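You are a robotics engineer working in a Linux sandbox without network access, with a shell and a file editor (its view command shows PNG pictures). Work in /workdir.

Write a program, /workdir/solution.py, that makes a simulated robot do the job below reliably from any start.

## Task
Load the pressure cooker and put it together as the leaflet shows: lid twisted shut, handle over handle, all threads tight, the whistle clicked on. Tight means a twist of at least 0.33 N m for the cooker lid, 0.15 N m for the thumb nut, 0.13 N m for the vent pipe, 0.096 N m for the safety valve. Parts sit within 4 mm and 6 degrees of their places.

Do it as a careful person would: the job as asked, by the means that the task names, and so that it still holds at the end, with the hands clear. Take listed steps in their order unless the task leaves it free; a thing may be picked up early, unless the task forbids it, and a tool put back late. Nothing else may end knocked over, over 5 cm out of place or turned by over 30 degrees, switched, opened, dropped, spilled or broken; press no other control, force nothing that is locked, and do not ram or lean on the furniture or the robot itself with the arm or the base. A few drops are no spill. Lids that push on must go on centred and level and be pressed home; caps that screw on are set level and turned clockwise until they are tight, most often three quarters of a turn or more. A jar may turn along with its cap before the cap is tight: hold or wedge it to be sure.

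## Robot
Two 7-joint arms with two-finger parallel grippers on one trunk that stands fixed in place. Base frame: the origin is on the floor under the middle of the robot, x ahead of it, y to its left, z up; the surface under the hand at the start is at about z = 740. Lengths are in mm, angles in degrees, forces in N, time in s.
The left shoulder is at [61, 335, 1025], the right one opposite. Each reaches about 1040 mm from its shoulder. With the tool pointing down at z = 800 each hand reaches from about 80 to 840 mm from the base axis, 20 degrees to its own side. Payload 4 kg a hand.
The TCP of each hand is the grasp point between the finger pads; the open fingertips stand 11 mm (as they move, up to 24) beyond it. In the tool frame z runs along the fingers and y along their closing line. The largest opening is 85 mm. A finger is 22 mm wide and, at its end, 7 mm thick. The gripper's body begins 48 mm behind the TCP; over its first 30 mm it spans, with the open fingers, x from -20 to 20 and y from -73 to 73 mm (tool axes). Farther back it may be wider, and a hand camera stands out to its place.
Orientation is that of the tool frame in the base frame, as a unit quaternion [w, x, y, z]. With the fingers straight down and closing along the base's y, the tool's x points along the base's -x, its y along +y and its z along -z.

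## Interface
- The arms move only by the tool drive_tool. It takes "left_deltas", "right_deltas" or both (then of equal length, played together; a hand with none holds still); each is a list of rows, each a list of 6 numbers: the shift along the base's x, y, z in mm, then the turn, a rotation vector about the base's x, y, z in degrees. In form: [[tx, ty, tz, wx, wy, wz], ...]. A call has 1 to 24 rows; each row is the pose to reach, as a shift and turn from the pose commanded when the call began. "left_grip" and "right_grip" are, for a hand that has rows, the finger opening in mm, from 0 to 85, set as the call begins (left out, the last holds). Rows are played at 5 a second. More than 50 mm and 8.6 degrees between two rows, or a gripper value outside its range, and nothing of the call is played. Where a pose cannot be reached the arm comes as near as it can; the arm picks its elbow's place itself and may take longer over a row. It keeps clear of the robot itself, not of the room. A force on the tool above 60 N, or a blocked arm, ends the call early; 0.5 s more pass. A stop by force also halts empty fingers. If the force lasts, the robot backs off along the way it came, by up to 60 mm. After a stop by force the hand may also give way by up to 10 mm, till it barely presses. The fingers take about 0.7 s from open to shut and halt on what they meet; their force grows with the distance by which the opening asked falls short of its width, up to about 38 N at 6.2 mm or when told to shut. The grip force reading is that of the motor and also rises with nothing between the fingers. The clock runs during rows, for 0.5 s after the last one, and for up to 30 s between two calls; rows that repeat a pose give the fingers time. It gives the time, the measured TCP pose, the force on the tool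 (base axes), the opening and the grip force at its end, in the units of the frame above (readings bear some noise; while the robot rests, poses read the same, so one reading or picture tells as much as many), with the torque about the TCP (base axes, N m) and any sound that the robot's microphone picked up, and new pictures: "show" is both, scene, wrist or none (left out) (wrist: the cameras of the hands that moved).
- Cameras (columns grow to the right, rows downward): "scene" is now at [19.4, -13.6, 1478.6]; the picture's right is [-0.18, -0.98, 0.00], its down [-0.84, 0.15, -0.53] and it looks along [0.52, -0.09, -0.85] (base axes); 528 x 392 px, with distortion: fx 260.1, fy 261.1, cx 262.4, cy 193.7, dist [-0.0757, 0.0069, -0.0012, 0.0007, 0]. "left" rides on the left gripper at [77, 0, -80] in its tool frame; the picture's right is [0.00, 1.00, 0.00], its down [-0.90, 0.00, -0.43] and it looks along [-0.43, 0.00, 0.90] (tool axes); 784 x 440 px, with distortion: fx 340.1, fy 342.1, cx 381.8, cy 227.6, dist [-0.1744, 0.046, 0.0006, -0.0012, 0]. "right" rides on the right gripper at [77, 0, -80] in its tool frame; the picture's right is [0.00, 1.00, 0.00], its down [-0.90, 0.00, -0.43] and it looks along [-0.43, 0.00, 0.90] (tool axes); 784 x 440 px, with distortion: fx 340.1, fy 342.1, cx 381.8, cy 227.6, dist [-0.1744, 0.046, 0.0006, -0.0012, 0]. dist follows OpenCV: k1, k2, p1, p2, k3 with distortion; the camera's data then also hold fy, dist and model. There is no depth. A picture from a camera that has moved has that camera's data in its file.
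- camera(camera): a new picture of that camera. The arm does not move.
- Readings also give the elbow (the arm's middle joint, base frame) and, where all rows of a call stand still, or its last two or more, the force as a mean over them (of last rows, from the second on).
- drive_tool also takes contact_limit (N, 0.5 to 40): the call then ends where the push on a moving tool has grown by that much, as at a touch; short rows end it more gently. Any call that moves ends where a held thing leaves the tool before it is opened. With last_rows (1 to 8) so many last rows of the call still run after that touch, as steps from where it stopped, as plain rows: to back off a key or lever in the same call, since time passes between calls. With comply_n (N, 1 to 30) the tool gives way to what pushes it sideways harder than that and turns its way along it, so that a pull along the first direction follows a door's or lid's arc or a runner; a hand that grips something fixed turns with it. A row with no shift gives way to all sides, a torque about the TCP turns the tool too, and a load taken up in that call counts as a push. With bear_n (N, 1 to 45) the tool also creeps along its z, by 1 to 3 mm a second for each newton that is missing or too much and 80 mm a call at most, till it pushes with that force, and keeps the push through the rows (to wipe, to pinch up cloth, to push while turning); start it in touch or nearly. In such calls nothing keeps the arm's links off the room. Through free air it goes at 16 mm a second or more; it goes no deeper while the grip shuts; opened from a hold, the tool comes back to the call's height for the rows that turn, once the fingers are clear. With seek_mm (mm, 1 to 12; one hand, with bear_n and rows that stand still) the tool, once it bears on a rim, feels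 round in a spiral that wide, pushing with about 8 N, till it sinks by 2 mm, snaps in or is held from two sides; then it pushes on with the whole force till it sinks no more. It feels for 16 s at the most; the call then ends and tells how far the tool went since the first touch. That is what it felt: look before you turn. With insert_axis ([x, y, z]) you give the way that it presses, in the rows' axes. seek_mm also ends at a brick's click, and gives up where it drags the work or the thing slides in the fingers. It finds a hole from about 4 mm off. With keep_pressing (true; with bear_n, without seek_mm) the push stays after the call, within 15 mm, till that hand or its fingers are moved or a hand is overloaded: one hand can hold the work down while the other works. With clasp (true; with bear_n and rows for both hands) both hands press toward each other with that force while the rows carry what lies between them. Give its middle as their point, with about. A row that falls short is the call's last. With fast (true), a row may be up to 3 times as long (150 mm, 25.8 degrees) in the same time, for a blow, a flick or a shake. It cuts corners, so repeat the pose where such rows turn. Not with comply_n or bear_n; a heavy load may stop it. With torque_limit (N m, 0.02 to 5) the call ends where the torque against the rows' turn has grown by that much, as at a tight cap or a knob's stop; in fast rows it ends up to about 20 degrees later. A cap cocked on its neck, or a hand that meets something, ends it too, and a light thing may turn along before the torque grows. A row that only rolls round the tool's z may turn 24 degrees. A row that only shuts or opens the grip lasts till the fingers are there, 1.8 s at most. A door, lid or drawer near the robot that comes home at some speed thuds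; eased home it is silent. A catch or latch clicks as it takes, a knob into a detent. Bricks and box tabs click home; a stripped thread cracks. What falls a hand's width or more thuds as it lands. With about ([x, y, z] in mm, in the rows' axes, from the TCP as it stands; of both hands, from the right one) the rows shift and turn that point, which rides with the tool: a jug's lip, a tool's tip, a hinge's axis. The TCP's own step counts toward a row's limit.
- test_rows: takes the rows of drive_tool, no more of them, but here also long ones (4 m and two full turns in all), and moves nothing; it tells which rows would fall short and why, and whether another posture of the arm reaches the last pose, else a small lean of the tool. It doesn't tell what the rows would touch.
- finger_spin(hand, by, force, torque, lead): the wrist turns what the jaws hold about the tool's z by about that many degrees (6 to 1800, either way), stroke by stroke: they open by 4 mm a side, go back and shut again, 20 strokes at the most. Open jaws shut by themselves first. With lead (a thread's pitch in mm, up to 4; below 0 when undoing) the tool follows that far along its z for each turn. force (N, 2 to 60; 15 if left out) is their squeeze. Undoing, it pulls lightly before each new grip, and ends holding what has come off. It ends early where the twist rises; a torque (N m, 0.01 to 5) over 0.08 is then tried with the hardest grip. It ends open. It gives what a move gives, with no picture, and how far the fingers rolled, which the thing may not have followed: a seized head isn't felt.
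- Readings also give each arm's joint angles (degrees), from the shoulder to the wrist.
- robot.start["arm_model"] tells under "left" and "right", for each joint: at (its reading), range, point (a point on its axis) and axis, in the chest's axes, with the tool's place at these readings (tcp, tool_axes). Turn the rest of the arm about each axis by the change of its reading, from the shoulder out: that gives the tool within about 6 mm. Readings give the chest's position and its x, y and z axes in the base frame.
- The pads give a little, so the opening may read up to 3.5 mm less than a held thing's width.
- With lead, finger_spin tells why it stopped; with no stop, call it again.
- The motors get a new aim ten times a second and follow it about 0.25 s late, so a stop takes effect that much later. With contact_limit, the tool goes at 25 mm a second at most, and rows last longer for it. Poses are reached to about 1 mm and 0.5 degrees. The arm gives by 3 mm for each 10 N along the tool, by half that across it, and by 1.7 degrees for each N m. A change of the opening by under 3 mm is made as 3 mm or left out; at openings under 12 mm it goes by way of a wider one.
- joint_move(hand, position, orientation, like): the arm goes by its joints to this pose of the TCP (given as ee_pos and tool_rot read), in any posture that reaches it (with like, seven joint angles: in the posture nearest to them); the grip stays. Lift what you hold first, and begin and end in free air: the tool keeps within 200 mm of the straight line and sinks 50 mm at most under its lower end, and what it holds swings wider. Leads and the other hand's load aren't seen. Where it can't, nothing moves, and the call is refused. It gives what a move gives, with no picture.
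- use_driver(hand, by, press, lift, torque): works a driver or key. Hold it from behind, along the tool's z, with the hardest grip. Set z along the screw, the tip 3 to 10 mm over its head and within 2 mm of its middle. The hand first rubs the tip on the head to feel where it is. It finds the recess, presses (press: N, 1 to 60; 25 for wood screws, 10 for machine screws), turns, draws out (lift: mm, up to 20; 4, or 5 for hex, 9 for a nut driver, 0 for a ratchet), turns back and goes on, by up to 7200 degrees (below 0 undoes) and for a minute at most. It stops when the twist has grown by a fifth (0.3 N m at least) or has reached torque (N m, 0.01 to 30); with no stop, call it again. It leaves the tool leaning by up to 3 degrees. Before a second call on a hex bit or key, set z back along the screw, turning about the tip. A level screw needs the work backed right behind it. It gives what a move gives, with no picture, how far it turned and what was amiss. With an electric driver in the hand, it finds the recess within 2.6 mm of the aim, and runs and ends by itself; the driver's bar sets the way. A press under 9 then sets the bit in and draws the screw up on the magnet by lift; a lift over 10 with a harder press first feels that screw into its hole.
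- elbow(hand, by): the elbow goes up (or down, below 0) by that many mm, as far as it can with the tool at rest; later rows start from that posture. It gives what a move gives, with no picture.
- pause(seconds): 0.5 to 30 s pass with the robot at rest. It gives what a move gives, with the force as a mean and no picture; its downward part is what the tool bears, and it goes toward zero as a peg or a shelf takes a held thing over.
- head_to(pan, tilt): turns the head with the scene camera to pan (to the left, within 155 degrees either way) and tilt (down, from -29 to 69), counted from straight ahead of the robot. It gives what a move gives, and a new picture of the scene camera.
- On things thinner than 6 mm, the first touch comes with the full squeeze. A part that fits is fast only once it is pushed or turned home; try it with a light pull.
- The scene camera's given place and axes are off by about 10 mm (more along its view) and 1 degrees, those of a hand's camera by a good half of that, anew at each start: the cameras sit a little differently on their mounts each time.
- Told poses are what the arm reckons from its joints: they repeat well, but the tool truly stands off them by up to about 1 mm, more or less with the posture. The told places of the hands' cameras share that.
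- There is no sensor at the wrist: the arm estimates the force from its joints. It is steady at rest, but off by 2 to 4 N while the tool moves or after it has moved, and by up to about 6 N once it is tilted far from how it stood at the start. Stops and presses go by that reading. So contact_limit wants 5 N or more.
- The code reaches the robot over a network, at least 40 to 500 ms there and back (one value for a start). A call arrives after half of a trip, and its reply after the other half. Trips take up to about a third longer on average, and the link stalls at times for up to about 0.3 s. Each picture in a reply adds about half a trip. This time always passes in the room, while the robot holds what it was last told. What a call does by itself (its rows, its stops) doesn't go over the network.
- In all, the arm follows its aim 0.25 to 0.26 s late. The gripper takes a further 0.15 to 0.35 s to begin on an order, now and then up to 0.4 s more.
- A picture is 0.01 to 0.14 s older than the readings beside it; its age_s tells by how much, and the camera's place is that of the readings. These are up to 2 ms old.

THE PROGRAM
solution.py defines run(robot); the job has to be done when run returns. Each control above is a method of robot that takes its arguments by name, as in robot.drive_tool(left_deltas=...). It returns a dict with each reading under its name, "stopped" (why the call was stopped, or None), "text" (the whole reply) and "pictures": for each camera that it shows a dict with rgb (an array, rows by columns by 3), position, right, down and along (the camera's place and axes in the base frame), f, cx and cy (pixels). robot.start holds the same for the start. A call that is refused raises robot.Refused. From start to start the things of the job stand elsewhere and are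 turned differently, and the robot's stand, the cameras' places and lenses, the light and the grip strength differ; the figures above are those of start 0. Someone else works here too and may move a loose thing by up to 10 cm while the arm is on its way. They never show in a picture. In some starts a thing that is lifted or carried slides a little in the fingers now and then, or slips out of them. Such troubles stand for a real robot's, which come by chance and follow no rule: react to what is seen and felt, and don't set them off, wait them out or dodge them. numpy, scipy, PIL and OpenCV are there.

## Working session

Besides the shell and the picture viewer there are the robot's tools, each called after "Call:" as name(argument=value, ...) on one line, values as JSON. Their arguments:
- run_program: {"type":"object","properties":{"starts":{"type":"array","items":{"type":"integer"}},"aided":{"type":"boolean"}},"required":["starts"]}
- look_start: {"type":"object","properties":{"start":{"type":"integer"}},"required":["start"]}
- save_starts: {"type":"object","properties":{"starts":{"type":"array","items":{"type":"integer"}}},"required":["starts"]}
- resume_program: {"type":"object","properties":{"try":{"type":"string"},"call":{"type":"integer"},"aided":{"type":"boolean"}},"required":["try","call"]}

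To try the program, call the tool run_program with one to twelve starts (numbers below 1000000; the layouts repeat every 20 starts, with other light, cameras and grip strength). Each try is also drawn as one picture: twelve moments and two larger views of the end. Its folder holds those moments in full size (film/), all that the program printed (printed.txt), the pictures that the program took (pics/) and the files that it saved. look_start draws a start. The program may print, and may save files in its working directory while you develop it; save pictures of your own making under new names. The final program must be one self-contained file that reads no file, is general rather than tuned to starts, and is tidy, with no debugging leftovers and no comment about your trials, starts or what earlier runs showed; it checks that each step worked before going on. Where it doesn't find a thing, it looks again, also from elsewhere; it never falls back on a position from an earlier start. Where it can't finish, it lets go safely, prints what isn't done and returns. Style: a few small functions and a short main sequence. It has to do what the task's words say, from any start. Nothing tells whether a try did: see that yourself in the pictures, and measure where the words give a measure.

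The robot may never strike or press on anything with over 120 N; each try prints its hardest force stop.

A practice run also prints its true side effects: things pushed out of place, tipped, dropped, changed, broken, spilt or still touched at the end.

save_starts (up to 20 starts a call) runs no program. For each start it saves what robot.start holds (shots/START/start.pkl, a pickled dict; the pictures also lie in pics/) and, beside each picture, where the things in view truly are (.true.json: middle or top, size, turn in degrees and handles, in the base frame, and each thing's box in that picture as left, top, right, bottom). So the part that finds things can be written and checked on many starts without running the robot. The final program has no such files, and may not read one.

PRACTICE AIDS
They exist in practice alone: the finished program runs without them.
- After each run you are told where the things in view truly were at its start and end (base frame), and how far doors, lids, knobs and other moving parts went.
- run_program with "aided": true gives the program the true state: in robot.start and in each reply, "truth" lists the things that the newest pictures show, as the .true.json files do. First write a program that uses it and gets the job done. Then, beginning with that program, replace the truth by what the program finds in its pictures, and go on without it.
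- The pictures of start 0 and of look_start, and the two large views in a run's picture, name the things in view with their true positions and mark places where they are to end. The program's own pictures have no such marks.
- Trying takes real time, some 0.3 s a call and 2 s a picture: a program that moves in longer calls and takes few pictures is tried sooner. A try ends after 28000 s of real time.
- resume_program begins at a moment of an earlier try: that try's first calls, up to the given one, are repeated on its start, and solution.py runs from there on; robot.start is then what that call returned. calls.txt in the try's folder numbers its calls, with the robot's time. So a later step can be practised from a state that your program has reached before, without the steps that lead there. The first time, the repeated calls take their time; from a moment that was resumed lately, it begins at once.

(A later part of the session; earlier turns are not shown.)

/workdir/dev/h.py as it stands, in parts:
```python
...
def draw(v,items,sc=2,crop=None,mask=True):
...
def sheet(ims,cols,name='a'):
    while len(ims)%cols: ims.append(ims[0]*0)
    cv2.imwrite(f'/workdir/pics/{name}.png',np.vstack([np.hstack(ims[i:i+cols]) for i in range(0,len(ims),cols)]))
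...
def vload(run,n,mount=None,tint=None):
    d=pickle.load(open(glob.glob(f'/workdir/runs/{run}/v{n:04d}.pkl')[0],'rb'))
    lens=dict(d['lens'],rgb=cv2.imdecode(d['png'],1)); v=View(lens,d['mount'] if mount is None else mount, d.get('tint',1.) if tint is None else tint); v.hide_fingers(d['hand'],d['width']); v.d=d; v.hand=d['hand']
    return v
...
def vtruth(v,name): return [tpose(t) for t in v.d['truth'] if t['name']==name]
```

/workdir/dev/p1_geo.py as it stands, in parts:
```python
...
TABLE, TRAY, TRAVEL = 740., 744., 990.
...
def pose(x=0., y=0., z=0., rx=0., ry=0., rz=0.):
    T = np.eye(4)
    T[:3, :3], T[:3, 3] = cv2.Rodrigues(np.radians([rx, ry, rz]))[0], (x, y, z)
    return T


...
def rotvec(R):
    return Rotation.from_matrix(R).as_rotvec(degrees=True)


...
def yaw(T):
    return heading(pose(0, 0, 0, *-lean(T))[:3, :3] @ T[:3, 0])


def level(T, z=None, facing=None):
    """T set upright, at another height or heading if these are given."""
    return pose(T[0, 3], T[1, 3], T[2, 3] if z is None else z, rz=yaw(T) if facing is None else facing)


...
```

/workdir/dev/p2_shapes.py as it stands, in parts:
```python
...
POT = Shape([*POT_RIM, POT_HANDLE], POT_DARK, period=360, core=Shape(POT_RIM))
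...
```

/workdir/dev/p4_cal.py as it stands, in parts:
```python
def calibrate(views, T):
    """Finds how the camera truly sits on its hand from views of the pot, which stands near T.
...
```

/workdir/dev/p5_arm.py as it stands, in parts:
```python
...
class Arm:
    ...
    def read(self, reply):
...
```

Call:
run_program(starts=[202,205,206,212,213,215,216,217,230,222,238,221], aided=true)

```text
start 202: the program ran to its end; ended at 1434 s after 472 calls; force stops 0; side effects: none; picture: runs/050_start202/film.png
truly, at the start (base frame, mm): pressure cooker middle [484.0, 18.0, 805.0], turned -75.0 degrees; ring trivet middle [348.0, -214.0, 752.0], turned -94.0 degrees; dal pan middle [506.0, -252.0, 765.0], turned -94.0 degrees; rice pan middle [343.0, -372.0, 765.0], turned -94.0 degrees; pan cover middle [367.0, 251.0, 757.0], turned -85.0 degrees; gasket middle [506.0, -252.0, 755.0], turned -94.0 degrees; lid handle middle [603.0, 207.0, 758.0], turned 88.0 degrees; fibre washer middle [317.0, 450.0, 753.0], turned -85.0 degrees; fibre washer middle [321.0, 398.0, 753.0], turned -85.0 degrees; cooker lid middle [509.0, 378.0, 770.0], turned -175.0 degrees; thumb nut middle [370.0, 452.0, 750.0], turned -85.0 degrees; thumb nut middle [374.0, 400.0, 750.0], turned -85.0 degrees; vent pipe middle [546.0, -413.0, 760.0], turned -94.0 degrees; safety valve middle [312.0, 356.0, 752.0], turned 21.0 degrees; whistle weight middle [471.0, -408.0, 761.0], turned -94.0 degrees; cooker pans tray middle [438.0, -300.0, 746.0], turned -94.0 degrees
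truly, at the end (base frame, mm): pressure cooker middle [489.0, 14.0, 805.0], turned -81.0 degrees; lid handle middle [549.0, 25.0, 894.0], turned -80.0 degrees; fibre washer middle [435.0, 6.0, 897.0], turned 100.0 degrees; fibre washer middle [396.0, 36.0, 887.0], turned 100.0 degrees; cooker lid middle [453.0, 9.0, 883.0], turned -80.0 degrees; thumb nut middle [538.0, 23.0, 907.0], turned 115.0 degrees; thumb nut middle [489.0, 15.0, 907.0], turned 158.0 degrees; vent pipe middle [435.0, 6.0, 915.0], turned 10.0 degrees; safety valve middle [396.0, 36.0, 898.0], turned -102.0 degrees; whistle weight middle [435.0, 6.0, 931.0], turned 32.0 degrees; cooker lid tray middle [452.0, 341.0, 746.0], turned -85.0 degrees; cooker pans tray middle [438.0, -300.0, 746.0], turned -94.0 degrees

start 205: the program ran to its end; ended at 1448 s after 477 calls; force stops 0; side effects: none; picture: runs/050_start205/film.png
truly, at the start (base frame, mm): pressure cooker middle [484.0, 4.0, 805.0], turned -90.0 degrees; ring trivet middle [337.0, -226.0, 752.0], turned -91.0 degrees; dal pan middle [497.0, -255.0, 765.0], turned -91.0 degrees; rice pan middle [341.0, -384.0, 765.0], turned -91.0 degrees; pan cover middle [350.0, 221.0, 757.0], turned -93.0 degrees; gasket middle [497.0, -255.0, 755.0], turned -91.0 degrees; lid handle middle [501.0, 175.0, 758.0], turned -93.0 degrees; fibre washer middle [328.0, 425.0, 753.0], turned -93.0 degrees; fibre washer middle [325.0, 373.0, 753.0], turned -93.0 degrees; cooker lid middle [508.0, 327.0, 770.0], turned 177.0 degrees; thumb nut middle [380.0, 419.0, 750.0], turned -93.0 degrees; thumb nut middle [378.0, 367.0, 750.0], turned -93.0 degrees; vent pipe middle [546.0, -414.0, 760.0], turned -91.0 degrees;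 safety valve middle [302.0, 328.0, 752.0], turned 176.0 degrees; whistle weight middle [471.0, -413.0, 761.0], turned -91.0 degrees; cooker pans tray middle [432.0, -307.0, 746.0], turned -91.0 degrees
truly, at the end (base frame, mm): pressure cooker middle [488.0, 2.0, 805.0], turned -97.0 degrees; lid handle middle [549.0, -5.0, 894.0], turned -96.0 degrees; fibre washer middle [405.0, 49.0, 887.0], turned 83.0 degrees; fibre washer middle [435.0, 9.0, 897.0], turned 83.0 degrees; cooker lid middle [452.0, 7.0, 883.0], turned -96.0 degrees; thumb nut middle [538.0, -3.0, 907.0], turned 101.0 degrees; thumb nut middle [488.0, 3.0, 907.0], turned 160.0 degrees; safety valve middle [405.0, 48.0, 898.0], turned 61.0 degrees; whistle weight middle [434.0, 9.0, 931.0], turned 14.0 degrees; cooker pans tray middle [432.0, -307.0, 746.0], turned -91.0 degrees; cooker lid tray middle [447.0, 298.0, 746.0], turned -93.0 degrees

start 206: the program ran to its end; ended at 1498 s after 475 calls; force stops 0; side effects: none; picture: runs/050_start206/film.png
truly, at the start (base frame, mm): pressure cooker middle [506.0, 74.0, 805.0], turned -97.0 degrees; ring trivet middle [402.0, -131.0, 752.0], turned -91.0 degrees; dal pan middle [561.0, -161.0, 765.0], turned -91.0 degrees; rice pan middle [405.0, -289.0, 765.0], turned -91.0 degrees; pan cover middle [396.0, 353.0, 757.0], turned -96.0 degrees; gasket middle [561.0, -161.0, 755.0], turned -91.0 degrees; lid handle middle [545.0, 300.0, 758.0], turned -96.0 degrees; fibre washer middle [384.0, 558.0, 753.0], turned -96.0 degrees; fibre washer middle [379.0, 506.0, 753.0], turned -96.0 degrees; cooker lid middle [560.0, 452.0, 770.0], turned 174.0 degrees; thumb nut middle [437.0, 550.0, 750.0], turned -96.0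 degrees; thumb nut middle [432.0, 498.0, 750.0], turned -96.0 degrees; vent pipe middle [609.0, -320.0, 760.0], turned -91.0 degrees; safety valve middle [425.0, 436.0, 752.0], turned 25.0 degrees; whistle weight middle [534.0, -318.0, 761.0], turned -91.0 degrees; cooker pans tray middle [496.0, -212.0, 746.0], turned -91.0 degrees
truly, at the end (base frame, mm): pressure cooker middle [507.0, 72.0, 805.0], turned -103.0 degrees; lid handle middle [568.0, 60.0, 894.0], turned -102.0 degrees; fibre washer middle [455.0, 84.0, 897.0], turned 63.0 degrees; fibre washer middle [429.0, 127.0, 887.0], turned 77.0 degrees; cooker lid middle [472.0, 80.0, 883.0], turned -102.0 degrees; thumb nut middle [556.0, 62.0, 907.0], turned 93.0 degrees; thumb nut middle [507.0, 73.0, 907.0], turned 131.0 degrees; vent pipe middle [455.0, 84.0, 915.0], turned -11.0 degrees; safety valve middle [429.0, 127.0, 898.0], turned -64.0 degrees; whistle weight middle [455.0, 84.0, 931.0], turned -13.0 degrees; cooker lid tray middle [497.0, 426.0, 746.0], turned -96.0 degrees; cooker pans tray middle [496.0, -212.0, 746.0], turned -91.0 degrees

start 212: the program ran to its end; ended at 1365 s after 474 calls; force stops 0; side effects: none; picture: runs/050_start212/film.png
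truly, at the start (base frame, mm): pressure cooker middle [663.0, 21.0, 805.0], turned -72.0 degrees; ring trivet middle [539.0, -206.0, 752.0], turned -89.0 degrees; dal pan middle [699.0, -229.0, 765.0], turned -89.0 degrees; rice pan middle [548.0, -363.0, 765.0], turned -89.0 degrees; pan cover middle [551.0, 266.0, 757.0], turned -92.0 degrees; gasket middle [699.0, -229.0, 755.0], turned -89.0 degrees; lid handle middle [726.0, 219.0, 758.0], turned -83.0 degrees; fibre washer middle [526.0, 469.0, 753.0], turned -92.0 degrees; fibre washer middle [524.0, 417.0, 753.0], turned -92.0 degrees; cooker lid middle [708.0, 375.0, 770.0], turned 178.0 degrees; thumb nut middle [579.0, 465.0, 750.0], turned -92.0 degrees; thumb nut middle [577.0, 413.0, 750.0], turned -92.0 degrees; vent pipe middle [753.0, -386.0, 760.0], turned -89.0 degrees; safety valve middle [587.0, 351.0, 752.0], turned 22.0 degrees; whistle weight middle [679.0, -388.0, 761.0], turned -89.0 degrees; cooker pans tray middle [636.0, -284.0, 746.0], turned -89.0 degrees
truly, at the end (base frame, mm): pressure cooker middle [615.0, 42.0, 805.0], turned -78.0 degrees; lid handle middle [675.0, 56.0, 894.0], turned -77.0 degrees; fibre washer middle [563.0, 31.0, 897.0], turned 103.0 degrees; fibre washer middle [521.0, 59.0, 887.0], turned 103.0 degrees; cooker lid middle [580.0, 35.0, 883.0], turned -77.0 degrees; thumb nut middle [664.0, 53.0, 907.0], turned 118.0 degrees; thumb nut middle [615.0, 43.0, 907.0], turned 163.0 degrees; safety valve middle [522.0, 59.0, 898.0], turned -39.0 degrees; whistle weight middle [563.0, 31.0, 931.0], turned 14.0 degrees; cooker lid tray middle [647.0, 345.0, 746.0], turned -92.0 degrees; cooker pans tray middle [636.0, -284.0, 746.0], turned -89.0 degrees

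start 213: the program ran to its end; ended at 1387 s after 463 calls; force stops 0; side effects: none; picture: runs/050_start213/film.png
truly, at the start (base frame, mm): pressure cooker middle [523.0, 11.0, 805.0], turned -100.0 degrees; ring trivet middle [437.0, -203.0, 752.0], turned -86.0 degrees; dal pan middle [598.0, -220.0, 765.0], turned -86.0 degrees; rice pan middle [453.0, -361.0, 765.0], turned -86.0 degrees; pan cover middle [440.0, 298.0, 757.0], turned -88.0 degrees; gasket middle [598.0, -220.0, 755.0], turned -86.0 degrees; lid handle middle [594.0, 265.0, 758.0], turned -88.0 degrees; fibre washer middle [402.0, 500.0, 753.0], turned -88.0 degrees; fibre washer middle [404.0, 448.0, 753.0], turned -88.0 degrees; cooker lid middle [590.0, 417.0, 770.0], turned -178.0 degrees; thumb nut middle [455.0, 499.0, 750.0], turned -88.0 degrees; thumb nut middle [457.0, 447.0, 750.0], turned -88.0 degrees; vent pipe middle [660.0, -374.0, 760.0], turned -86.0 degrees; safety valve middle [431.0, 387.0, 752.0], turned -71.0 degrees; whistle weight middle [585.0, -379.0, 761.0], turned -86.0 degrees; cooker lid tray middle [530.0, 383.0, 746.0], turned -88.0 degrees
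truly, at the end (base frame, mm): pressure cooker middle [522.0, 9.0, 805.0], turned -105.0 degrees; lid handle middle [582.0, -5.0, 894.0], turned -104.0 degrees; fibre washer middle [470.0, 23.0, 897.0], turned 76.0 degrees; fibre washer middle [445.0, 67.0, 887.0], turned 76.0 degrees; cooker lid middle [487.0, 19.0, 883.0], turned -104.0 degrees; thumb nut middle [570.0, -2.0, 907.0], turned 91.0 degrees; thumb nut middle [522.0, 10.0, 907.0], turned 135.0 degrees; safety valve middle [445.0, 66.0, 898.0], turned 175.0 degrees; whistle weight middle [469.0, 23.0, 931.0], turned -11.0 degrees; cooker lid tray middle [530.0, 383.0, 746.0], turned -88.0 degrees; cooker pans tray middle [538.0, -277.0, 746.0], turned -86.0 degrees

start 215: the program ran to its end; ended at 1431 s after 453 calls; force stops 0; side effects: none; picture: runs/050_start215/film.png
truly, at the start (base frame, mm): pressure cooker middle [593.0, 34.0, 805.0], turned -80.0 degrees; ring trivet middle [437.0, -222.0, 752.0], turned -85.0 degrees; dal pan middle [599.0, -234.0, 765.0], turned -85.0 degrees; rice pan middle [458.0, -379.0, 765.0], turned -85.0 degrees; pan cover middle [437.0, 245.0, 757.0], turned -92.0 degrees; gasket middle [599.0, -234.0, 755.0], turned -85.0 degrees; lid handle middle [589.0, 201.0, 758.0], turned -92.0 degrees; fibre washer middle [412.0, 449.0, 753.0], turned -92.0 degrees; fibre washer middle [411.0, 397.0, 753.0], turned -92.0 degrees; cooker lid middle [594.0, 353.0, 770.0], turned 178.0 degrees; thumb nut middle [465.0, 444.0, 750.0], turned -92.0 degrees; thumb nut middle [464.0, 392.0, 750.0], turned -92.0 degrees; vent pipe middle [665.0, -387.0, 760.0], turned -85.0 degrees; safety valve middle [464.0, 341.0, 752.0], turned 36.0 degrees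; whistle weight middle [590.0, -394.0, 761.0], turned -85.0 degrees; cooker pans tray middle [540.0, -293.0, 746.0], turned -85.0 degrees
truly, at the end (base frame, mm): pressure cooker middle [596.0, 32.0, 805.0], turned -86.0 degrees; lid handle middle [658.0, 38.0, 894.0], turned -86.0 degrees; fibre washer middle [542.0, 29.0, 897.0], turned 95.0 degrees; fibre washer middle [505.0, 61.0, 887.0], turned 95.0 degrees; cooker lid middle [560.0, 30.0, 883.0], turned -85.0 degrees; thumb nut middle [646.0, 37.0, 907.0], turned 109.0 degrees; thumb nut middle [596.0, 33.0, 907.0], turned 156.0 degrees; safety valve middle [506.0, 61.0, 898.0], turned -46.0 degrees; whistle weight middle [543.0, 28.0, 931.0], turned 10.0 degrees; cooker lid tray middle [533.0, 323.0, 746.0], turned -92.0 degrees; cooker pans tray middle [540.0, -293.0, 746.0], turned -85.0 degrees

start 216: the program ran to its end; ended at 151 s after 71 calls; force stops 0; side effects: none; picture: runs/050_start216/film.png
truly, at the start (base frame, mm): pressure cooker middle [556.0, 4.0, 805.0], turned -104.0 degrees; ring trivet middle [452.0, -214.0, 752.0], turned -90.0 degrees; dal pan middle [612.0, -241.0, 765.0], turned -90.0 degrees; rice pan middle [458.0, -372.0, 765.0], turned -90.0 degrees; pan cover middle [467.0, 245.0, 757.0], turned -84.0 degrees; gasket middle [612.0, -241.0, 755.0], turned -90.0 degrees; lid handle middle [703.0, 222.0, 758.0], turned 105.0 degrees; fibre washer middle [413.0, 443.0, 753.0], turned -84.0 degrees; fibre washer middle [419.0, 391.0, 753.0], turned -84.0 degrees; cooker lid middle [607.0, 375.0, 770.0], turned -174.0 degrees; thumb nut middle [466.0, 446.0, 750.0], turned -84.0 degrees; thumb nut middle [472.0, 394.0, 750.0], turned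 -84.0 degrees; vent pipe middle [663.0, -399.0, 760.0], turned -90.0 degrees; safety valve middle [440.0, 339.0, 752.0], turned -84.0 degrees; whistle weight middle [588.0, -399.0, 761.0], turned -90.0 degrees; cooker pans tray middle [548.0, -294.0, 746.0], turned -90.0 degrees
truly, at the end (base frame, mm): pressure cooker middle [556.0, 4.0, 805.0], turned -104.0 degrees; ring trivet middle [452.0, -214.0, 752.0], turned -90.0 degrees; dal pan middle [612.0, -241.0, 765.0], turned -90.0 degrees; rice pan middle [458.0, -372.0, 765.0], turned -90.0 degrees; pan cover middle [467.0, 245.0, 757.0], turned -84.0 degrees; gasket middle [612.0, -241.0, 755.0], turned -90.0 degrees; lid handle middle [703.0, 222.0, 758.0], turned 105.0 degrees; fibre washer middle [413.0, 443.0, 753.0], turned -84.0 degrees; fibre washer middle [419.0, 391.0, 753.0], turned -84.0 degrees; cooker lid middle [607.0, 375.0, 770.0], turned -174.0 degrees; thumb nut middle [466.0, 446.0, 750.0], turned -84.0 degrees; thumb nut middle [472.0, 394.0, 750.0], turned -84.0 degrees; vent pipe middle [663.0, -399.0, 760.0], turned -90.0 degrees; safety valve middle [440.0, 339.0, 752.0], turned -84.0 degrees; whistle weight middle [588.0, -399.0, 761.0], turned -90.0 degrees; cooker lid tray middle [551.0, 337.0, 746.0], turned -84.0 degrees
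Stopped, as the pot is not to be seen. Not done: cover, lid, washer, washer, thumb nut, thumb nut, safety valve, handle, dal pan, gasket, rice pan, trivet, whistle, vent pipe

start 217: the program ran to its end; ended at 1544 s after 514 calls; force stops 0; side effects: none; picture: runs/050_start217/film.png
truly, at the start (base frame, mm): pressure cooker middle [510.0, -5.0, 805.0], turned -97.0 degrees; ring trivet middle [386.0, -216.0, 752.0], turned -91.0 degrees; dal pan middle [546.0, -245.0, 765.0], turned -91.0 degrees; rice pan middle [390.0, -374.0, 765.0], turned -91.0 degrees; pan cover middle [398.0, 222.0, 757.0], turned -88.0 degrees; gasket middle [546.0, -245.0, 755.0], turned -91.0 degrees; lid handle middle [553.0, 190.0, 758.0], turned -88.0 degrees; fibre washer middle [358.0, 423.0, 753.0], turned -88.0 degrees; fibre washer middle [360.0, 371.0, 753.0], turned -88.0 degrees; cooker lid middle [546.0, 342.0, 770.0], turned -178.0 degrees; thumb nut middle [411.0, 422.0, 750.0], turned -88.0 degrees; thumb nut middle [413.0, 370.0, 750.0], turned -88.0 degrees; vent pipe middle [595.0, -404.0, 760.0], turned -91.0 degrees; safety valve middle [406.0, 329.0, 752.0], turned 41.0 degrees; whistle weight middle [520.0, -403.0, 761.0], turned -91.0 degrees; cooker lid tray middle [488.0, 307.0, 746.0], turned -88.0 degrees
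truly, at the end (base frame, mm): pressure cooker middle [513.0, -7.0, 805.0], turned -103.0 degrees; lid handle middle [573.0, -21.0, 894.0], turned -103.0 degrees; fibre washer middle [461.0, 5.0, 897.0], turned 76.0 degrees; fibre washer middle [435.0, 48.0, 887.0], turned 77.0 degrees; cooker lid middle [478.0, 1.0, 883.0], turned -103.0 degrees; thumb nut middle [562.0, -18.0, 907.0], turned 93.0 degrees; thumb nut middle [513.0, -7.0, 907.0], turned 115.0 degrees; safety valve middle [435.0, 48.0, 898.0], turned -64.0 degrees; whistle weight middle [460.0, 5.0, 931.0], turned 9.0 degrees; cooker lid tray middle [488.0, 307.0, 746.0], turned -88.0 degrees; cooker pans tray middle [481.0, -297.0, 746.0], turned -91.0 degrees
the dal pan slipped from the fingers
the dal pan slipped from the fingers

start 230: the program ran to its end; ended at 1320 s after 475 calls; force stops 0; side effects: none; picture: runs/050_start230/film.png
truly, at the start (base frame, mm): pressure cooker middle [632.0, 143.0, 805.0], turned -86.0 degrees; ring trivet middle [502.0, -108.0, 752.0], turned -95.0 degrees; dal pan middle [659.0, -149.0, 765.0], turned -95.0 degrees; rice pan middle [493.0, -265.0, 765.0], turned -95.0 degrees; pan cover middle [501.0, 344.0, 757.0], turned -94.0 degrees; gasket middle [659.0, -149.0, 755.0], turned -95.0 degrees; lid handle middle [651.0, 297.0, 758.0], turned -94.0 degrees; fibre washer middle [482.0, 549.0, 753.0], turned -94.0 degrees; fibre washer middle [478.0, 497.0, 753.0], turned -94.0 degrees; cooker lid middle [661.0, 448.0, 770.0], turned 176.0 degrees; thumb nut middle [534.0, 542.0, 750.0], turned -94.0 degrees; thumb nut middle [531.0, 491.0, 750.0], turned -94.0 degrees; vent pipe middle [695.0, -311.0, 760.0], turned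 -95.0 degrees; safety valve middle [538.0, 426.0, 752.0], turned -44.0 degrees; whistle weight middle [620.0, -304.0, 761.0], turned -95.0 degrees; cooker lid tray middle [599.0, 420.0, 746.0], turned -94.0 degrees
truly, at the end (base frame, mm): pressure cooker middle [606.0, 118.0, 805.0], turned -92.0 degrees; lid handle middle [668.0, 117.0, 894.0], turned -92.0 degrees; fibre washer middle [553.0, 121.0, 897.0], turned 88.0 degrees; fibre washer middle [520.0, 157.0, 887.0], turned 88.0 degrees; cooker lid middle [570.0, 120.0, 883.0], turned -91.0 degrees; thumb nut middle [657.0, 117.0, 907.0], turned 104.0 degrees; thumb nut middle [607.0, 119.0, 907.0], turned 148.0 degrees; safety valve middle [519.0, 157.0, 898.0], turned -114.0 degrees; whistle weight middle [553.0, 120.0, 931.0], turned -8.0 degrees; cooker lid tray middle [599.0, 420.0, 746.0], turned -94.0 degrees; cooker pans tray middle [590.0, -196.0, 746.0], turned -95.0 degrees

start 222: the program ran to its end; ended at 1399 s after 486 calls; force stops 0; side effects: none; picture: runs/050_start222/film.png
truly, at the start (base frame, mm): pressure cooker middle [484.0, 18.0, 805.0], turned -75.0 degrees; ring trivet middle [348.0, -214.0, 752.0], turned -94.0 degrees; dal pan middle [506.0, -252.0, 765.0], turned -94.0 degrees; rice pan middle [343.0, -372.0, 765.0], turned -94.0 degrees; pan cover middle [367.0, 251.0, 757.0], turned -85.0 degrees; gasket middle [506.0, -252.0, 755.0], turned -94.0 degrees; lid handle middle [603.0, 206.0, 758.0], turned 88.0 degrees; fibre washer middle [317.0, 450.0, 753.0], turned -85.0 degrees; fibre washer middle [321.0, 398.0, 753.0], turned -85.0 degrees; cooker lid middle [509.0, 378.0, 770.0], turned -175.0 degrees; thumb nut middle [370.0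, 452.0, 750.0], turned -85.0 degrees; thumb nut middle [374.0, 400.0, 750.0], turned -85.0 degrees; vent pipe middle [546.0, -413.0, 760.0], turned -94.0 degrees; safety valve middle [312.0, 356.0, 752.0], turned 21.0 degrees; whistle weight middle [471.0, -408.0, 761.0], turned -94.0 degrees; cooker pans tray middle [438.0, -300.0, 746.0], turned -94.0 degrees
truly, at the end (base frame, mm): pressure cooker middle [486.0, 16.0, 805.0], turned -80.0 degrees; lid handle middle [548.0, 27.0, 894.0], turned -80.0 degrees; fibre washer middle [433.0, 7.0, 897.0], turned 101.0 degrees; fibre washer middle [394.0, 36.0, 887.0], turned 100.0 degrees; cooker lid middle [451.0, 10.0, 883.0], turned -80.0 degrees; thumb nut middle [536.0, 25.0, 907.0], turned 116.0 degrees; thumb nut middle [486.0, 16.0, 907.0], turned 162.0 degrees; safety valve middle [394.0, 37.0, 898.0], turned -103.0 degrees; whistle weight middle [433.0, 7.0, 931.0], turned 33.0 degrees; cooker lid tray middle [452.0, 341.0, 746.0], turned -85.0 degrees; cooker pans tray middle [438.0, -300.0, 746.0], turned -94.0 degrees
the safety valve was not gripped

start 238: the program ran to its end; ended at 1530 s after 500 calls; force stops 0; side effects: none; picture: runs/050_start238/film.png
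truly, at the start (base frame, mm): pressure cooker middle [524.0, -8.0, 805.0], turned -77.0 degrees; ring trivet middle [431.0, -227.0, 752.0], turned -91.0 degrees; dal pan middle [591.0, -257.0, 765.0], turned -91.0 degrees; rice pan middle [435.0, -385.0, 765.0], turned -91.0 degrees; pan cover middle [471.0, 238.0, 757.0], turned -82.0 degrees; gasket middle [591.0, -257.0, 755.0], turned -91.0 degrees; lid handle middle [653.0, 176.0, 746.0], turned -83.0 degrees; fibre washer middle [411.0, 434.0, 753.0], turned -82.0 degrees; fibre washer middle [418.0, 383.0, 753.0], turned -82.0 degrees; cooker lid middle [607.0, 372.0, 770.0], turned -172.0 degrees; thumb nut middle [464.0, 439.0, 750.0], turned -82.0 degrees; thumb nut middle [471.0, 387.0, 750.0], turned -82.0 degrees; vent pipe middle [639.0, -416.0, 760.0], turned -91.0 degrees; safety valve middle [377.0, 310.0, 748.0], turned 70.0 degrees; whistle weight middle [564.0, -415.0, 761.0], turned -91.0 degrees; cooker pans tray middle [526.0, -309.0, 746.0], turned -91.0 degrees
truly, at the end (base frame, mm): pressure cooker middle [526.0, -10.0, 805.0], turned -83.0 degrees; lid handle middle [588.0, -1.0, 894.0], turned -83.0 degrees; fibre washer middle [435.0, 14.0, 887.0], turned 98.0 degrees; fibre washer middle [473.0, -17.0, 897.0], turned 120.0 degrees; cooker lid middle [491.0, -14.0, 883.0], turned -82.0 degrees; thumb nut middle [527.0, -9.0, 907.0], turned 111.0 degrees; thumb nut middle [576.0, -3.0, 907.0], turned 72.0 degrees; safety valve middle [434.0, 14.0, 898.0], turned -44.0 degrees; whistle weight middle [473.0, -17.0, 931.0], turned 30.0 degrees; cooker pans tray middle [526.0, -309.0, 746.0], turned -91.0 degrees; cooker lid tray middle [552.0, 332.0, 746.0], turned -82.0 degrees
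the trivet is not where it was
the handle lay against the tray's rim

start 221: the program ran to its end; ended at 1324 s after 463 calls; force stops 0; side effects: none; picture: runs/050_start221/film.png
truly, at the start (base frame, mm): pressure cooker middle [592.0, -19.0, 805.0], turned -91.0 degrees; ring trivet middle [488.0, -202.0, 752.0], turned -91.0 degrees; dal pan middle [648.0, -231.0, 765.0], turned -91.0 degrees; rice pan middle [492.0, -360.0, 765.0], turned -91.0 degrees; pan cover middle [489.0, 234.0, 757.0], turned -93.0 degrees; gasket middle [648.0, -231.0, 755.0], turned -91.0 degrees; lid handle middle [640.0, 189.0, 758.0], turned -93.0 degrees; fibre washer middle [466.0, 438.0, 753.0], turned -93.0 degrees; fibre washer middle [464.0, 386.0, 753.0], turned -93.0 degrees; cooker lid middle [647.0, 341.0, 770.0], turned 177.0 degrees; thumb nut middle [519.0, 433.0, 750.0], turned -93.0 degrees; thumb nut middle [517.0, 381.0, 750.0], turned -93.0 degrees; vent pipe middle [697.0, -390.0, 760.0], turned -91.0 degrees; safety valve middle [476.0, 331.0, 752.0], turned -93.0 degrees; whistle weight middle [622.0, -389.0, 761.0], turned -91.0 degrees; cooker pans tray middle [583.0, -283.0, 746.0], turned -91.0 degrees
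truly, at the end (base frame, mm): pressure cooker middle [577.0, -11.0, 805.0], turned -97.0 degrees; lid handle middle [638.0, -17.0, 894.0], turned -96.0 degrees; fibre washer middle [523.0, -4.0, 897.0], turned 84.0 degrees; fibre washer middle [493.0, 34.0, 887.0], turned 83.0 degrees; cooker lid middle [541.0, -6.0, 883.0], turned -96.0 degrees; thumb nut middle [627.0, -15.0, 907.0], turned 98.0 degrees; thumb nut middle [577.0, -10.0, 907.0], turned 162.0 degrees; safety valve middle [493.0, 35.0, 898.0], turned -178.0 degrees; whistle weight middle [523.0, -4.0, 931.0], turned -7.0 degrees; cooker lid tray middle [586.0, 311.0, 746.0], turned -93.0 degrees; cooker pans tray middle [583.0, -283.0, 746.0], turned -91.0 degrees
```

```bash
cd /workdir; cat runs/050_start216/dev.txt | cut -c1-200; ls runs/050_start216 runs/050_start216/pics | grep -v json | tr '\n' ' '; cd dev; python3 t2.py 050 | head -20; cat p3_vis.py p4_cal.py; cat h.py
```

```text
cal left [ 6.3 -8.  -3.4] [0.26, -0.36, -0.48] [504.0 17.1 740.0] y-13.9 t0.0 err [-0.1  0.2  0. ] 0.1
  !get_bearings #67: the pot is not to be seen
clock 150.7
runs/050_start216: calls.txt dev.txt film film.png log.txt pics printed.txt solution.py v0007.pkl v0009.pkl v0011.pkl v0013.pkl v0015.pkl v0017.pkl v0019.pkl v0021.pkl v0025.pkl v0027.pkl v0029.pkl v0031.pkl v0033.pkl v0035.pkl v0040.pkl v0042.pkl v0044.pkl v0046.pkl v0048.pkl v0050.pkl v0055.pkl v0057.pkl v0059.pkl v0061.pkl v0063.pkl v0065.pkl  runs/050_start216/pics: 000_left.png 000_right.png 000_scene.png 007_scene.png 009_left.png 012_left.png 014_left.png 017_left.png 019_left.png 022_left.png 025_left.png 028_left.png 031_scene.png 033_right.png 036_right.png 038_right.png 041_right.png 043_right.png 046_right.png 050_scene.png 052_right.png 055_right.png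 057_right.png 060_right.png 062_right.png 065_right.png 069_scene.png 071_right.png 074_right.png 076_right.png 078_right.png 081_right.png 083_right.png 050 202 [-0.9 -0.   0.   0. ] [-1.9  0.5  0.   0. ] [-1.1 -0.1  0.   0. ] [-1.8  0.5  0.   0. ]
050 205 [-0.2  1.3  0.   0. ] [-0.1  1.9  0.   0. ] [0.3 1.1 0.  0. ] [1.  0.4 0.  0. ]
050 206 [0.2 1.6 0.  0. ] [-0.3  2.4  0.   0. ] [-0.5  2.5  0.   0. ] [-0.5  2.5  0.   0. ]
050 212 [0.6 1.2 0.  0. ] [1.  2.2 0.  0. ] [0.4 1.4 0.  0. ] [0.7 1.2 0.  0. ]
050 213 [0.7 0.9 0.  0. ] [1.  2.1 0.  0. ] [2.5 0.9 0.  0. ] [1.6 0.3 0.  0. ]
050 215 [0.1 1.4 0.  0. ] [0.1 3.  0.  0. ] [0.9 2.5 0.  0. ] [1.  1.1 0.  0. ]
050 217 [0.4 0.5 0.  0. ] [0.8 2.5 0.  0. ] [0.2 1.7 0.  0. ] [0.2 1.7 0.  0. ]
050 221 [0.1 1.  0.  0. ] [-0.1  2.4  0.   0. ] [0.5 2.  0.  0. ] [0.1 1.  0.  0. ]
050 222 [0.9 1.1 0.  0. ] [0.4 2.7 0.  0. ] [-0.2  2.2  0.   0. ] [-0.9  1.5  0.   0. ]
050 230 [-0.6  0.7  0.   0. ] [-1.3  1.6  0.   0. ] [-1.   1.3  0.   0. ] [-0.8  1.1  0.   0. ]
050 238 [0.8 0.3 0.  0. ] [1.1 1.6 0.  0. ] [1.1 1.6 0.  0. ] [1.3 0.2 0.  0. ]
[[0.2 0.9 0.  0. ]
 [0.1 2.1 0.  0. ]
 [0.3 1.6 0.  0. ]
 [0.2 1.1 0.  0. ]]
[[0.6 0.5 0.  0. ]
 [0.9 0.6 0.  0. ]
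 [1.  0.8 0.  0. ]
 [1.  0.6 0.  0. ]]
max xy [1.6 3.  2.7 2.5]

# ---------------------------------------------------------------- seeing

FLAT = 5, 5, .02, .02, .02, 5


class View:
    """A picture from a hand's camera; mount corrects the told place of the camera, and tint its colours."""

    def __init__(self, picture, mount, tint=1.):
        self.lens, self.told = picture, np.eye(4)
        self.told[:3, :3] = Rotation.from_matrix(np.c_[picture['right'], picture['down'], picture['along']]).as_matrix()
        self.told[:3, 3] = picture['position']
        self.pose = self.told @ mount
        rgb = cv2.GaussianBlur((picture['rgb'] / tint).astype(np.float32), (0, 0), .7) + 4
        self.image = np.sqrt(rgb / 255)
        self.free = np.zeros(rgb.shape[:2], np.uint8)
        self.free[6:-6, 6:-6] = 1
        (r, g, b), top, low = cv2.split(rgb), rgb.max(2), rgb.min(2)
        self.colours = np.array([np.clip((r - np.maximum(g, b)) / top, .2, .5) / .25,
                                 np.clip((np.minimum(r, g) - b) / top, .05, .4) / .25,
                                 -np.log(top) / .5, np.log(low) / .4, -np.clip((top - low) / top, .05, .3) / .1])
        gx, gy = (cv2.Sobel(self.image, -1, *d, scale=1 / 8) for d in ((1, 0), (0, 1)))
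        self.grain = np.dstack([(gx * gx - gy * gy).sum(2), (2 * gx * gy).sum(2)])
        self.grain /= (gx * gx + gy * gy).sum(2)[..., None] + .012 ** 2

    def local(self, points):
        return (points - self.pose[:3, 3]) @ self.pose[:3, :3]

    def pixels(self, local):
        depth = np.maximum(local[..., 2], 20)
        x, y = local[..., 0] / depth, local[..., 1] / depth
        k1, k2, p1, p2, k3 = map(float, self.lens['dist'])
        r = np.minimum(x * x + y * y, 3)
        g = 1 + r * (k1 + r * (k2 + r * k3))
        return np.stack([self.lens['f'] * (x * g + 2 * p1 * x * y + p2 * (r + 2 * x * x)) + self.lens['cx'],
                         self.lens['fy'] * (y * g + p1 * (r + 2 * y * y) + 2 * p2 * x * y) + self.lens['cy']], -1)

    def project(self, points):
        return self.pixels(self.local(points))

    def scale(self, T):
        return self.lens['f'] / norm(self.local(T[:3, 3]))

    def index(self, uv):
        rows, columns = self.free.shape
        return (uv[..., 1] + .5).clip(0, rows - 1).astype(int), (uv[..., 0] + .5).clip(0, columns - 1).astype(int)

    def hide(self, points, margin=3):
        """Marks what lies behind these points' hull as hidden."""
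        hull = cv2.convexHull(self.project(points).round().astype(np.int32))
        cv2.fillConvexPoly(self.free, hull, 0)
        cv2.polylines(self.free, [hull], True, 0, 2 * margin)

    def hide_shape(self, shape, T, margin=3):
        for hull in shape.hulls:
            self.hide(apply(T, hull), margin)

    def hide_fingers(self, hand, width):
        half = width / 2
        tip = 15 * (half / 42.5) ** 2.3 - 23
        for s in (-1, 1):
            self.hide(apply(hand, [(x, s * y, z) for x in (-11, 11) for y in (half, half + 8) for z in (tip, tip + 40)]))
            self.hide(apply(hand, [(x, s * y, z) for x in (-19, 19)
                                   for y, z in ((half, tip + 38), (half + 27, tip + 38), (10, 55), (75, 55))]))

    def match(self, shape, T, shifts, blur=1.):
        """How well the shape fits at T, shifted by each of the shifts: 0 to 1."""
        shifts = (shifts @ self.pose[:3, :3]).astype(np.float32)[:, None]

        def sample(rows, most):
            rows = moved(T, rows[::1 + len(rows) // most])
            local = self.local(rows[:, :3]).astype(np.float32) + shifts
            at = self.index(self.pixels(local))
            shows = self.free[at] * (-(local * (rows[:, 6:] @ self.pose[:3, :3])).sum(2) >= 0)
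            return rows, local, at, shows / np.maximum(shows.sum(1, keepdims=True), .3 * len(rows))

        if getattr(self, 'blur', None) != blur:
            self.blur, self.blurred = blur, cv2.GaussianBlur(self.grain, (0, 0), blur) * np.hypot(1, blur / 1.4)
        rows, local, at, weight = sample(shape.edges, 90)
        t = rows[:, 3:6] @ self.pose[:3, :3]
        u, v = (t[:, i] - t[:, 2] * local[..., i] / local[..., 2] for i in (0, 1))
        grain = self.blurred[at]
        score = (weight * (grain[..., 0] * (v * v - u * u) - grain[..., 1] * 2 * u * v) / (u * u + v * v + 1e-6)).sum(1)
        score = .2 + .8 * score.clip(0, 1)
        for colour, inside, outside in shape.patches:
            (*_, a, wa), (*_, b, wb) = sample(inside, 24), sample(outside, 24)
            seen = wa.sum(1) * wb.sum(1)
            contrast = (self.colours[colour][a] * wa).sum(1) * wb.sum(1) - (self.colours[colour][b] * wb).sum(1) * wa.sum(1)
            score = score * (.3 + .7 * seen * np.tanh(1.5 * contrast.clip(0)))
        return score

    def search(self, shape, T, radius):
        """The best place of the shape within radius of T, in T's plane, and its score."""
        scale = self.scale(T)
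        step = max(np.clip(shape.size / 25, 1.2, 2.5), 1.6 / scale)
        blur = max(1., .6 * step * scale)
        grid = np.mgrid[-radius:radius + .1:step, -radius:radius + .1:step].reshape(2, -1).T
        shifts = grid[norm(grid, axis=1) <= radius] @ T[:3, :2].T
        scores = np.concatenate([self.match(shape.core, T, part, blur) for part in np.array_split(shifts, 1 + len(shifts) // 5000)])
        turns = wrap(np.arange(0, shape.period or 1, np.degrees(1.5 * step / shape.size)), shape.period or 360)
        shifts = shifts[np.argsort(-scores)[:min(len(shifts) // 6 + 1, 1000)]]
        scores = np.array([self.match(shape, T @ pose(rz=a), shifts, blur) for a in turns])
        i, j = np.unravel_index(scores.argmax(), scores.shape)
        return pose(*shifts[j]) @ T @ pose(rz=turns[i]), scores[i, j]

    def trace(self, shape, T, reach):
        """For the edge points that show: the points, the pixels of the picture's edges near them, normals, weights."""
        edges, rows = shape.edges, moved(T, shape.edges)
        uv = self.project(rows[:, :3])
        keep = (self.free[self.index(uv)] > 0) & (((self.pose[:3, 3] - rows[:, :3]) * rows[:, 6:]).sum(1) >= 0)
        if not keep.any():
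            return edges[keep, :3], uv[keep], uv[keep], np.zeros(0)
        rows, uv = rows[keep], uv[keep]
        along = self.project(rows[:, :3] + .1 * rows[:, 3:6]) - uv
        along /= norm(along, axis=1, keepdims=True)
        normal = along[:, ::-1] * [1, -1]
        d = np.arange(-reach - 4, reach + 4.01, .5)
        line = uv[:, None] + d[:, None] * normal[:, None]
        profile = sum(cv2.remap(self.image, (line + k * along[:, None]).astype(np.float32), None, cv2.INTER_CUBIC)
                      for k in (-1.5, 0, 1.5)) / 3
        slope = norm(profile[:, 2:] - profile[:, :-2], axis=2)
        sigma = 1.6 * np.hypot(1, self.scale(T))
        ridge = -3 * sigma * gaussian_filter1d(profile[:, 1:-1].min(2), sigma, order=2)
        slope = np.where(shape.is_rim[keep, None], ridge, slope)
        before, here, after, d = slope[:, 6:-8], slope[:, 7:-7], slope[:, 8:-6], d[8:-8]
        peaks = here * (here >= before) * (here >= after) * np.exp(-.7 * (d / reach) ** 2)
        best = np.arange(len(uv)), peaks.argmax(1)
        fine = (before - after)[best] / np.minimum((before - 2 * here + after)[best], -1e-6)
        offset = d[best[1]] + .25 * fine.clip(-1, 1)
        return edges[keep, :3], uv + offset[:, None] * normal, normal, (peaks[best] / .03 - .25).clip(0, 1)

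    def misses(self, T, points, uv, normal, weight):
        return ((self.project(apply(T, points)) - uv) * normal).sum(1)

    def met(self, shape, T):
        """The share of the shape's edge points that lie on edges of the picture."""
        trace = self.trace(shape, T, 3)
        good = (trace[3] > .2) & (abs(self.misses(T, *trace)) < 1 + .25 * self.scale(T))
        return good.sum() / max(len(good), .25 * len(shape.edges))


def best_turn(views, shape, T, angles):
    """The angle about T's z at which the shape fits the views best."""
    return max(angles, key=lambda a: sum(view.match(shape, T @ pose(rz=a), np.zeros((1, 3)), 1.5)[0] for view in views))


def solve(errors, weight, x, spread, scale):
    """One robust least squares step: makes errors(x) small while x stays within about spread of zero."""
    e, step = errors(x), 0 * x
    J = np.array([errors(x + .01 * unit) - errors(x - .01 * unit) for unit in np.eye(len(x))]).T / .02
    for _ in range(8):
        w = weight / (1 + ((e + J @ step) / scale) ** 2)
        step = -np.linalg.solve(J.T @ (w[:, None] * J) + np.diag(spread ** -2.), J.T @ (w * e) + x / spread ** 2)
    return x + step


def refine(views, shape, T, spread=FLAT, pivot=None, reaches=(6, 3, 2), seen=None):
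    """Fits the shape's edges to the views, from T on; gives the pose and the worst view's share of edges met.

    spread tells how far it may shift along and turn about the axes of pivot (T itself, if none);
    seen holds the pose that each view suggests by itself.
    """
    pivot = T if pivot is None else pivot
    offset, x = inv(pivot) @ T, np.zeros(6)
    for reach in reaches:
        traces = [view.trace(shape, T, reach) for view, T in zip(views, seen or [pivot @ pose(*x) @ offset] * len(views))]
        seen = None
        weight = np.concatenate([trace[3] for trace in traces])

        def errors(x):
            T = pivot @ pose(*x) @ offset
            return np.concatenate([view.misses(T, *trace) for view, trace in zip(views, traces)])

        x = solve(errors, weight, x, np.array(spread, float), reach / 4)
    T = pivot @ pose(*x) @ offset
    return T, min(view.met(shape, T) for view in views)



def refit(view, shape, hand, held):
    """Measures anew how a part lies in the hand; it may have slid and turned between the pads."""
    pads, T = hand @ pose(z=-18), hand @ held
    if shape.size > 20:
        spread = 2, .3, 1.5, shape.sway[0] / 3, 3, 2
        slides = np.mgrid[-4:5, 0:1, -9:2].reshape(3, -1).T @ hand[:3, :3].T
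        turned = [pads @ pose(rx=a, ry=b) @ inv(pads) @ T for a in np.arange(-3, 3.1, .5) * shape.sway[0] for b in range(-9, 10, 3)]
        scores = np.array([view.match(shape, start, slides, 2.5) for start in turned])
        i, j = np.unravel_index(scores.argmax(), scores.shape)
        far = pose(*slides[j]) @ turned[i]
    else:
        spread, far = (2, .2, .05, .05, .1, 2), view.search(shape, T, 10)[0]
    fits = [refine([view], shape, start, spread, pads, reaches)
            for start, reaches in ((T, (5, 3, 2)), (T, (16, 8, 4, 2)), (far, (8, 4, 2)))]
    T, met = max(fits, key=lambda fit: fit[1] + .08 * (fit is fits[0]))
    return inv(hand) @ T if met > .4 else held


def calibrate(views, T):
    """Finds how the camera truly sits on its hand from views of the pot, which stands near T.

    Gives the mount, the pot's pose and the worst view's share of edges that were met.
    """
    def errors(x):
        for view in views:
            view.pose = view.told @ pose(*x[:6])
        return np.concatenate([view.misses(T @ pose(*x[6:]), *trace) for view, trace in zip(views, traces)])

    x, spread = np.zeros(12), np.array([6, 6, 10, .7, .7, .7, 30, 30, .3, .1, .1, 10])
    for reach in (50, 10, 6, 3, 2):
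        if reach > 10:
            found = [max((view.search(POT.core, T @ pose(z=z), reach) for z in range(-24, 25, 6)), key=lambda f: f[1])[0]
                     for view in views]
            traces = [view.trace(POT.core, place, 4) for view, place in zip(views, found)]
        else:
            traces = [view.trace(POT, T @ pose(*x[6:]), reach) for view in views]
        x = solve(errors, np.concatenate([trace[3] for trace in traces]), x, spread, reach / 4)
        errors(x)
        if reach > 10:
            T, x[6:] = level(T @ pose(*x[6:]), TABLE), 0
            T = T @ pose(rz=best_turn(views, HANDLE_END, T, np.arange(-30, 30, .7)))
    T = T @ pose(*x[6:])
    return pose(*x[:6]), level(T), min(view.met(POT, T) for view in views)


def steel_tint(views, T):
    """The colour cast of the views, told by the steel of the pot at T."""
    points = apply(T, np.r_[ring(81, 126), ring(74, 115), ring(74, 100)][:, :3])
    colours = np.vstack([view.lens['rgb'][view.index(view.project(points))] for view in views]) + 1.
    colours = colours[colours.max(1) <= max(245, np.median(colours.max(1)))]
    return np.median(colours / colours.mean(1, keepdims=True), 0)
import pickle,time,sys,os
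for f in ('p1_geo','p2_shapes','p3_vis','p4_cal','p5_arm','p6_find'): exec(open(f'/workdir/dev/{f}.py').read())
np.set_printoptions(precision=1, suppress=True, linewidth=200)
SH={'pressure cooker':POT,'ring trivet':TRIVET,'dal pan':DAL,'rice pan':RICE,'pan cover':COVER,'gasket':GASKET,'cooker lid':LID,'lid handle':HANDLE,'thumb nut':NUT,'fibre washer':WASHER,'safety valve':VALVE,'vent pipe':VENT,'whistle weight':WHISTLE}
def tpose(t):
    n=t['name']; a=t['yaw']+90; z=t['foot_top_z'][0]
    if n=='lid handle': z=t['centre'][2]-6
    return pose(*t['centre'][:2],z,rz=a)@pose({'pressure cooker':-53.5,'cooker lid':-18,'lid handle':-12}.get(n,0))
def oldmount(h,s):
    f=f'/workdir/dev/mount_{h}{s}.pkl'
    return pose(*pickle.load(open(f,'rb'))) if os.path.exists(f) else None
def load(f,mount):
    p,t=pickle.load(open('/workdir/runs/'+f+'.pkl','rb'))
    v=View(p,mount); P,R=p['tcp']; H=np.eye(4); H[:3,:3]=R@FLIP; H[:3,3]=P; v.hand=H; v.hide_fingers(H,p['width'])
    return v,t
def draw(v,items,sc=2,crop=None,mask=True):
    im=v.lens['rgb'][...,::-1].copy()
    if mask: im[(cv2.morphologyEx(v.free,cv2.MORPH_GRADIENT,np.ones((2,2),np.uint8))>0)]=(255,0,255)
    im=cv2.resize(im,None,fx=sc,fy=sc,interpolation=cv2.INTER_CUBIC)
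    for sh,T in items:
        pts=v.trace(sh,T,2)[0]
        for p in (v.project(apply(T,pts))+.5)*sc-.5: cv2.circle(im,tuple(np.round(p*16).astype(int)),14,(0,255,0),-1,cv2.LINE_AA,4)
    if crop is not None:
        c=(v.project(crop[0])*sc).astype(np.float32); im=cv2.getRectSubPix(im,crop[1],tuple(c))
    return im
def sheet(ims,cols,name='a'):
    while len(ims)%cols: ims.append(ims[0]*0)
    cv2.imwrite(f'/workdir/pics/{name}.png',np.vstack([np.hstack(ims[i:i+cols]) for i in range(0,len(ims),cols)]))
import glob
def vload(run,n,mount=None,tint=None):
    d=pickle.load(open(glob.glob(f'/workdir/runs/{run}/v{n:04d}.pkl')[0],'rb'))
    lens=dict(d['lens'],rgb=cv2.imdecode(d['png'],1)); v=View(lens,d['mount'] if mount is None else mount, d.get('tint',1.) if tint is None else tint); v.hide_fingers(d['hand'],d['width']); v.d=d; v.hand=d['hand']
    return v
def vnums(run): return sorted(int(f[-8:-4]) for f in glob.glob(f'/workdir/runs/{run}/v*.pkl'))
def vtruth(v,name): return [tpose(t) for t in v.d['truth'] if t['name']==name]
```

```bash
cd /workdir/dev; cat > e8.py <<'E'
exec(open('h.py').read())
run='050_start216'
ims=[]
for ns in ((25,27,29,31,33,35),(40,42,44,46,48,50)):
    views=[vload(run,n,np.eye(4)) for n in ns]
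    Tt=level(vtruth(views[0],'pressure cooker')[0],TABLE)
    for T0 in (pose(*Tt[:3,3]),pose(*Tt[:3,3]+[8,-6,0])):
        for v in views: v.pose=v.told
        m,T,met=calibrate(views,T0)
        print(m[:3,3],rotvec(m[:3,:3]),(T-Tt)[:3,3],yaw(T)-yaw(Tt),[round(v.met(POT,T),2) for v in views])
    if not ims: ims=[draw(v,[(POT,T)],1) for v in views]
sheet(ims,2)
E
python3 e8.py
```

```text
[-4.  -2.  -2.4] [-0.4  0.6  0.2] [ 1.2 -0.9  0.3] 0.11091956690178861 [np.float64(0.64), np.float64(0.64), np.float64(0.8), np.float64(0.52), np.float64(0.71), np.float64(0.7)]
[-3.9 -2.  -2.4] [-0.4  0.6  0.2] [ 1.2 -0.8  0.3] 0.10998765952813194 [np.float64(0.65), np.float64(0.64), np.float64(0.81), np.float64(0.55), np.float64(0.72), np.float64(0.7)]
[-2.4 -1.4 -2.1] [-0.2  0.3  0.2] [ 1.4 -1.   0.2] 0.077297221961242 [np.float64(0.75), np.float64(0.7), np.float64(0.67), np.float64(0.7), np.float64(0.77), np.float64(0.74)]
[-2.4 -1.4 -2.1] [-0.2  0.3  0.2] [ 1.4 -1.   0.2] 0.08282247649282581 [np.float64(0.75), np.float64(0.7), np.float64(0.66), np.float64(0.69), np.float64(0.76), np.float64(0.74)]
```

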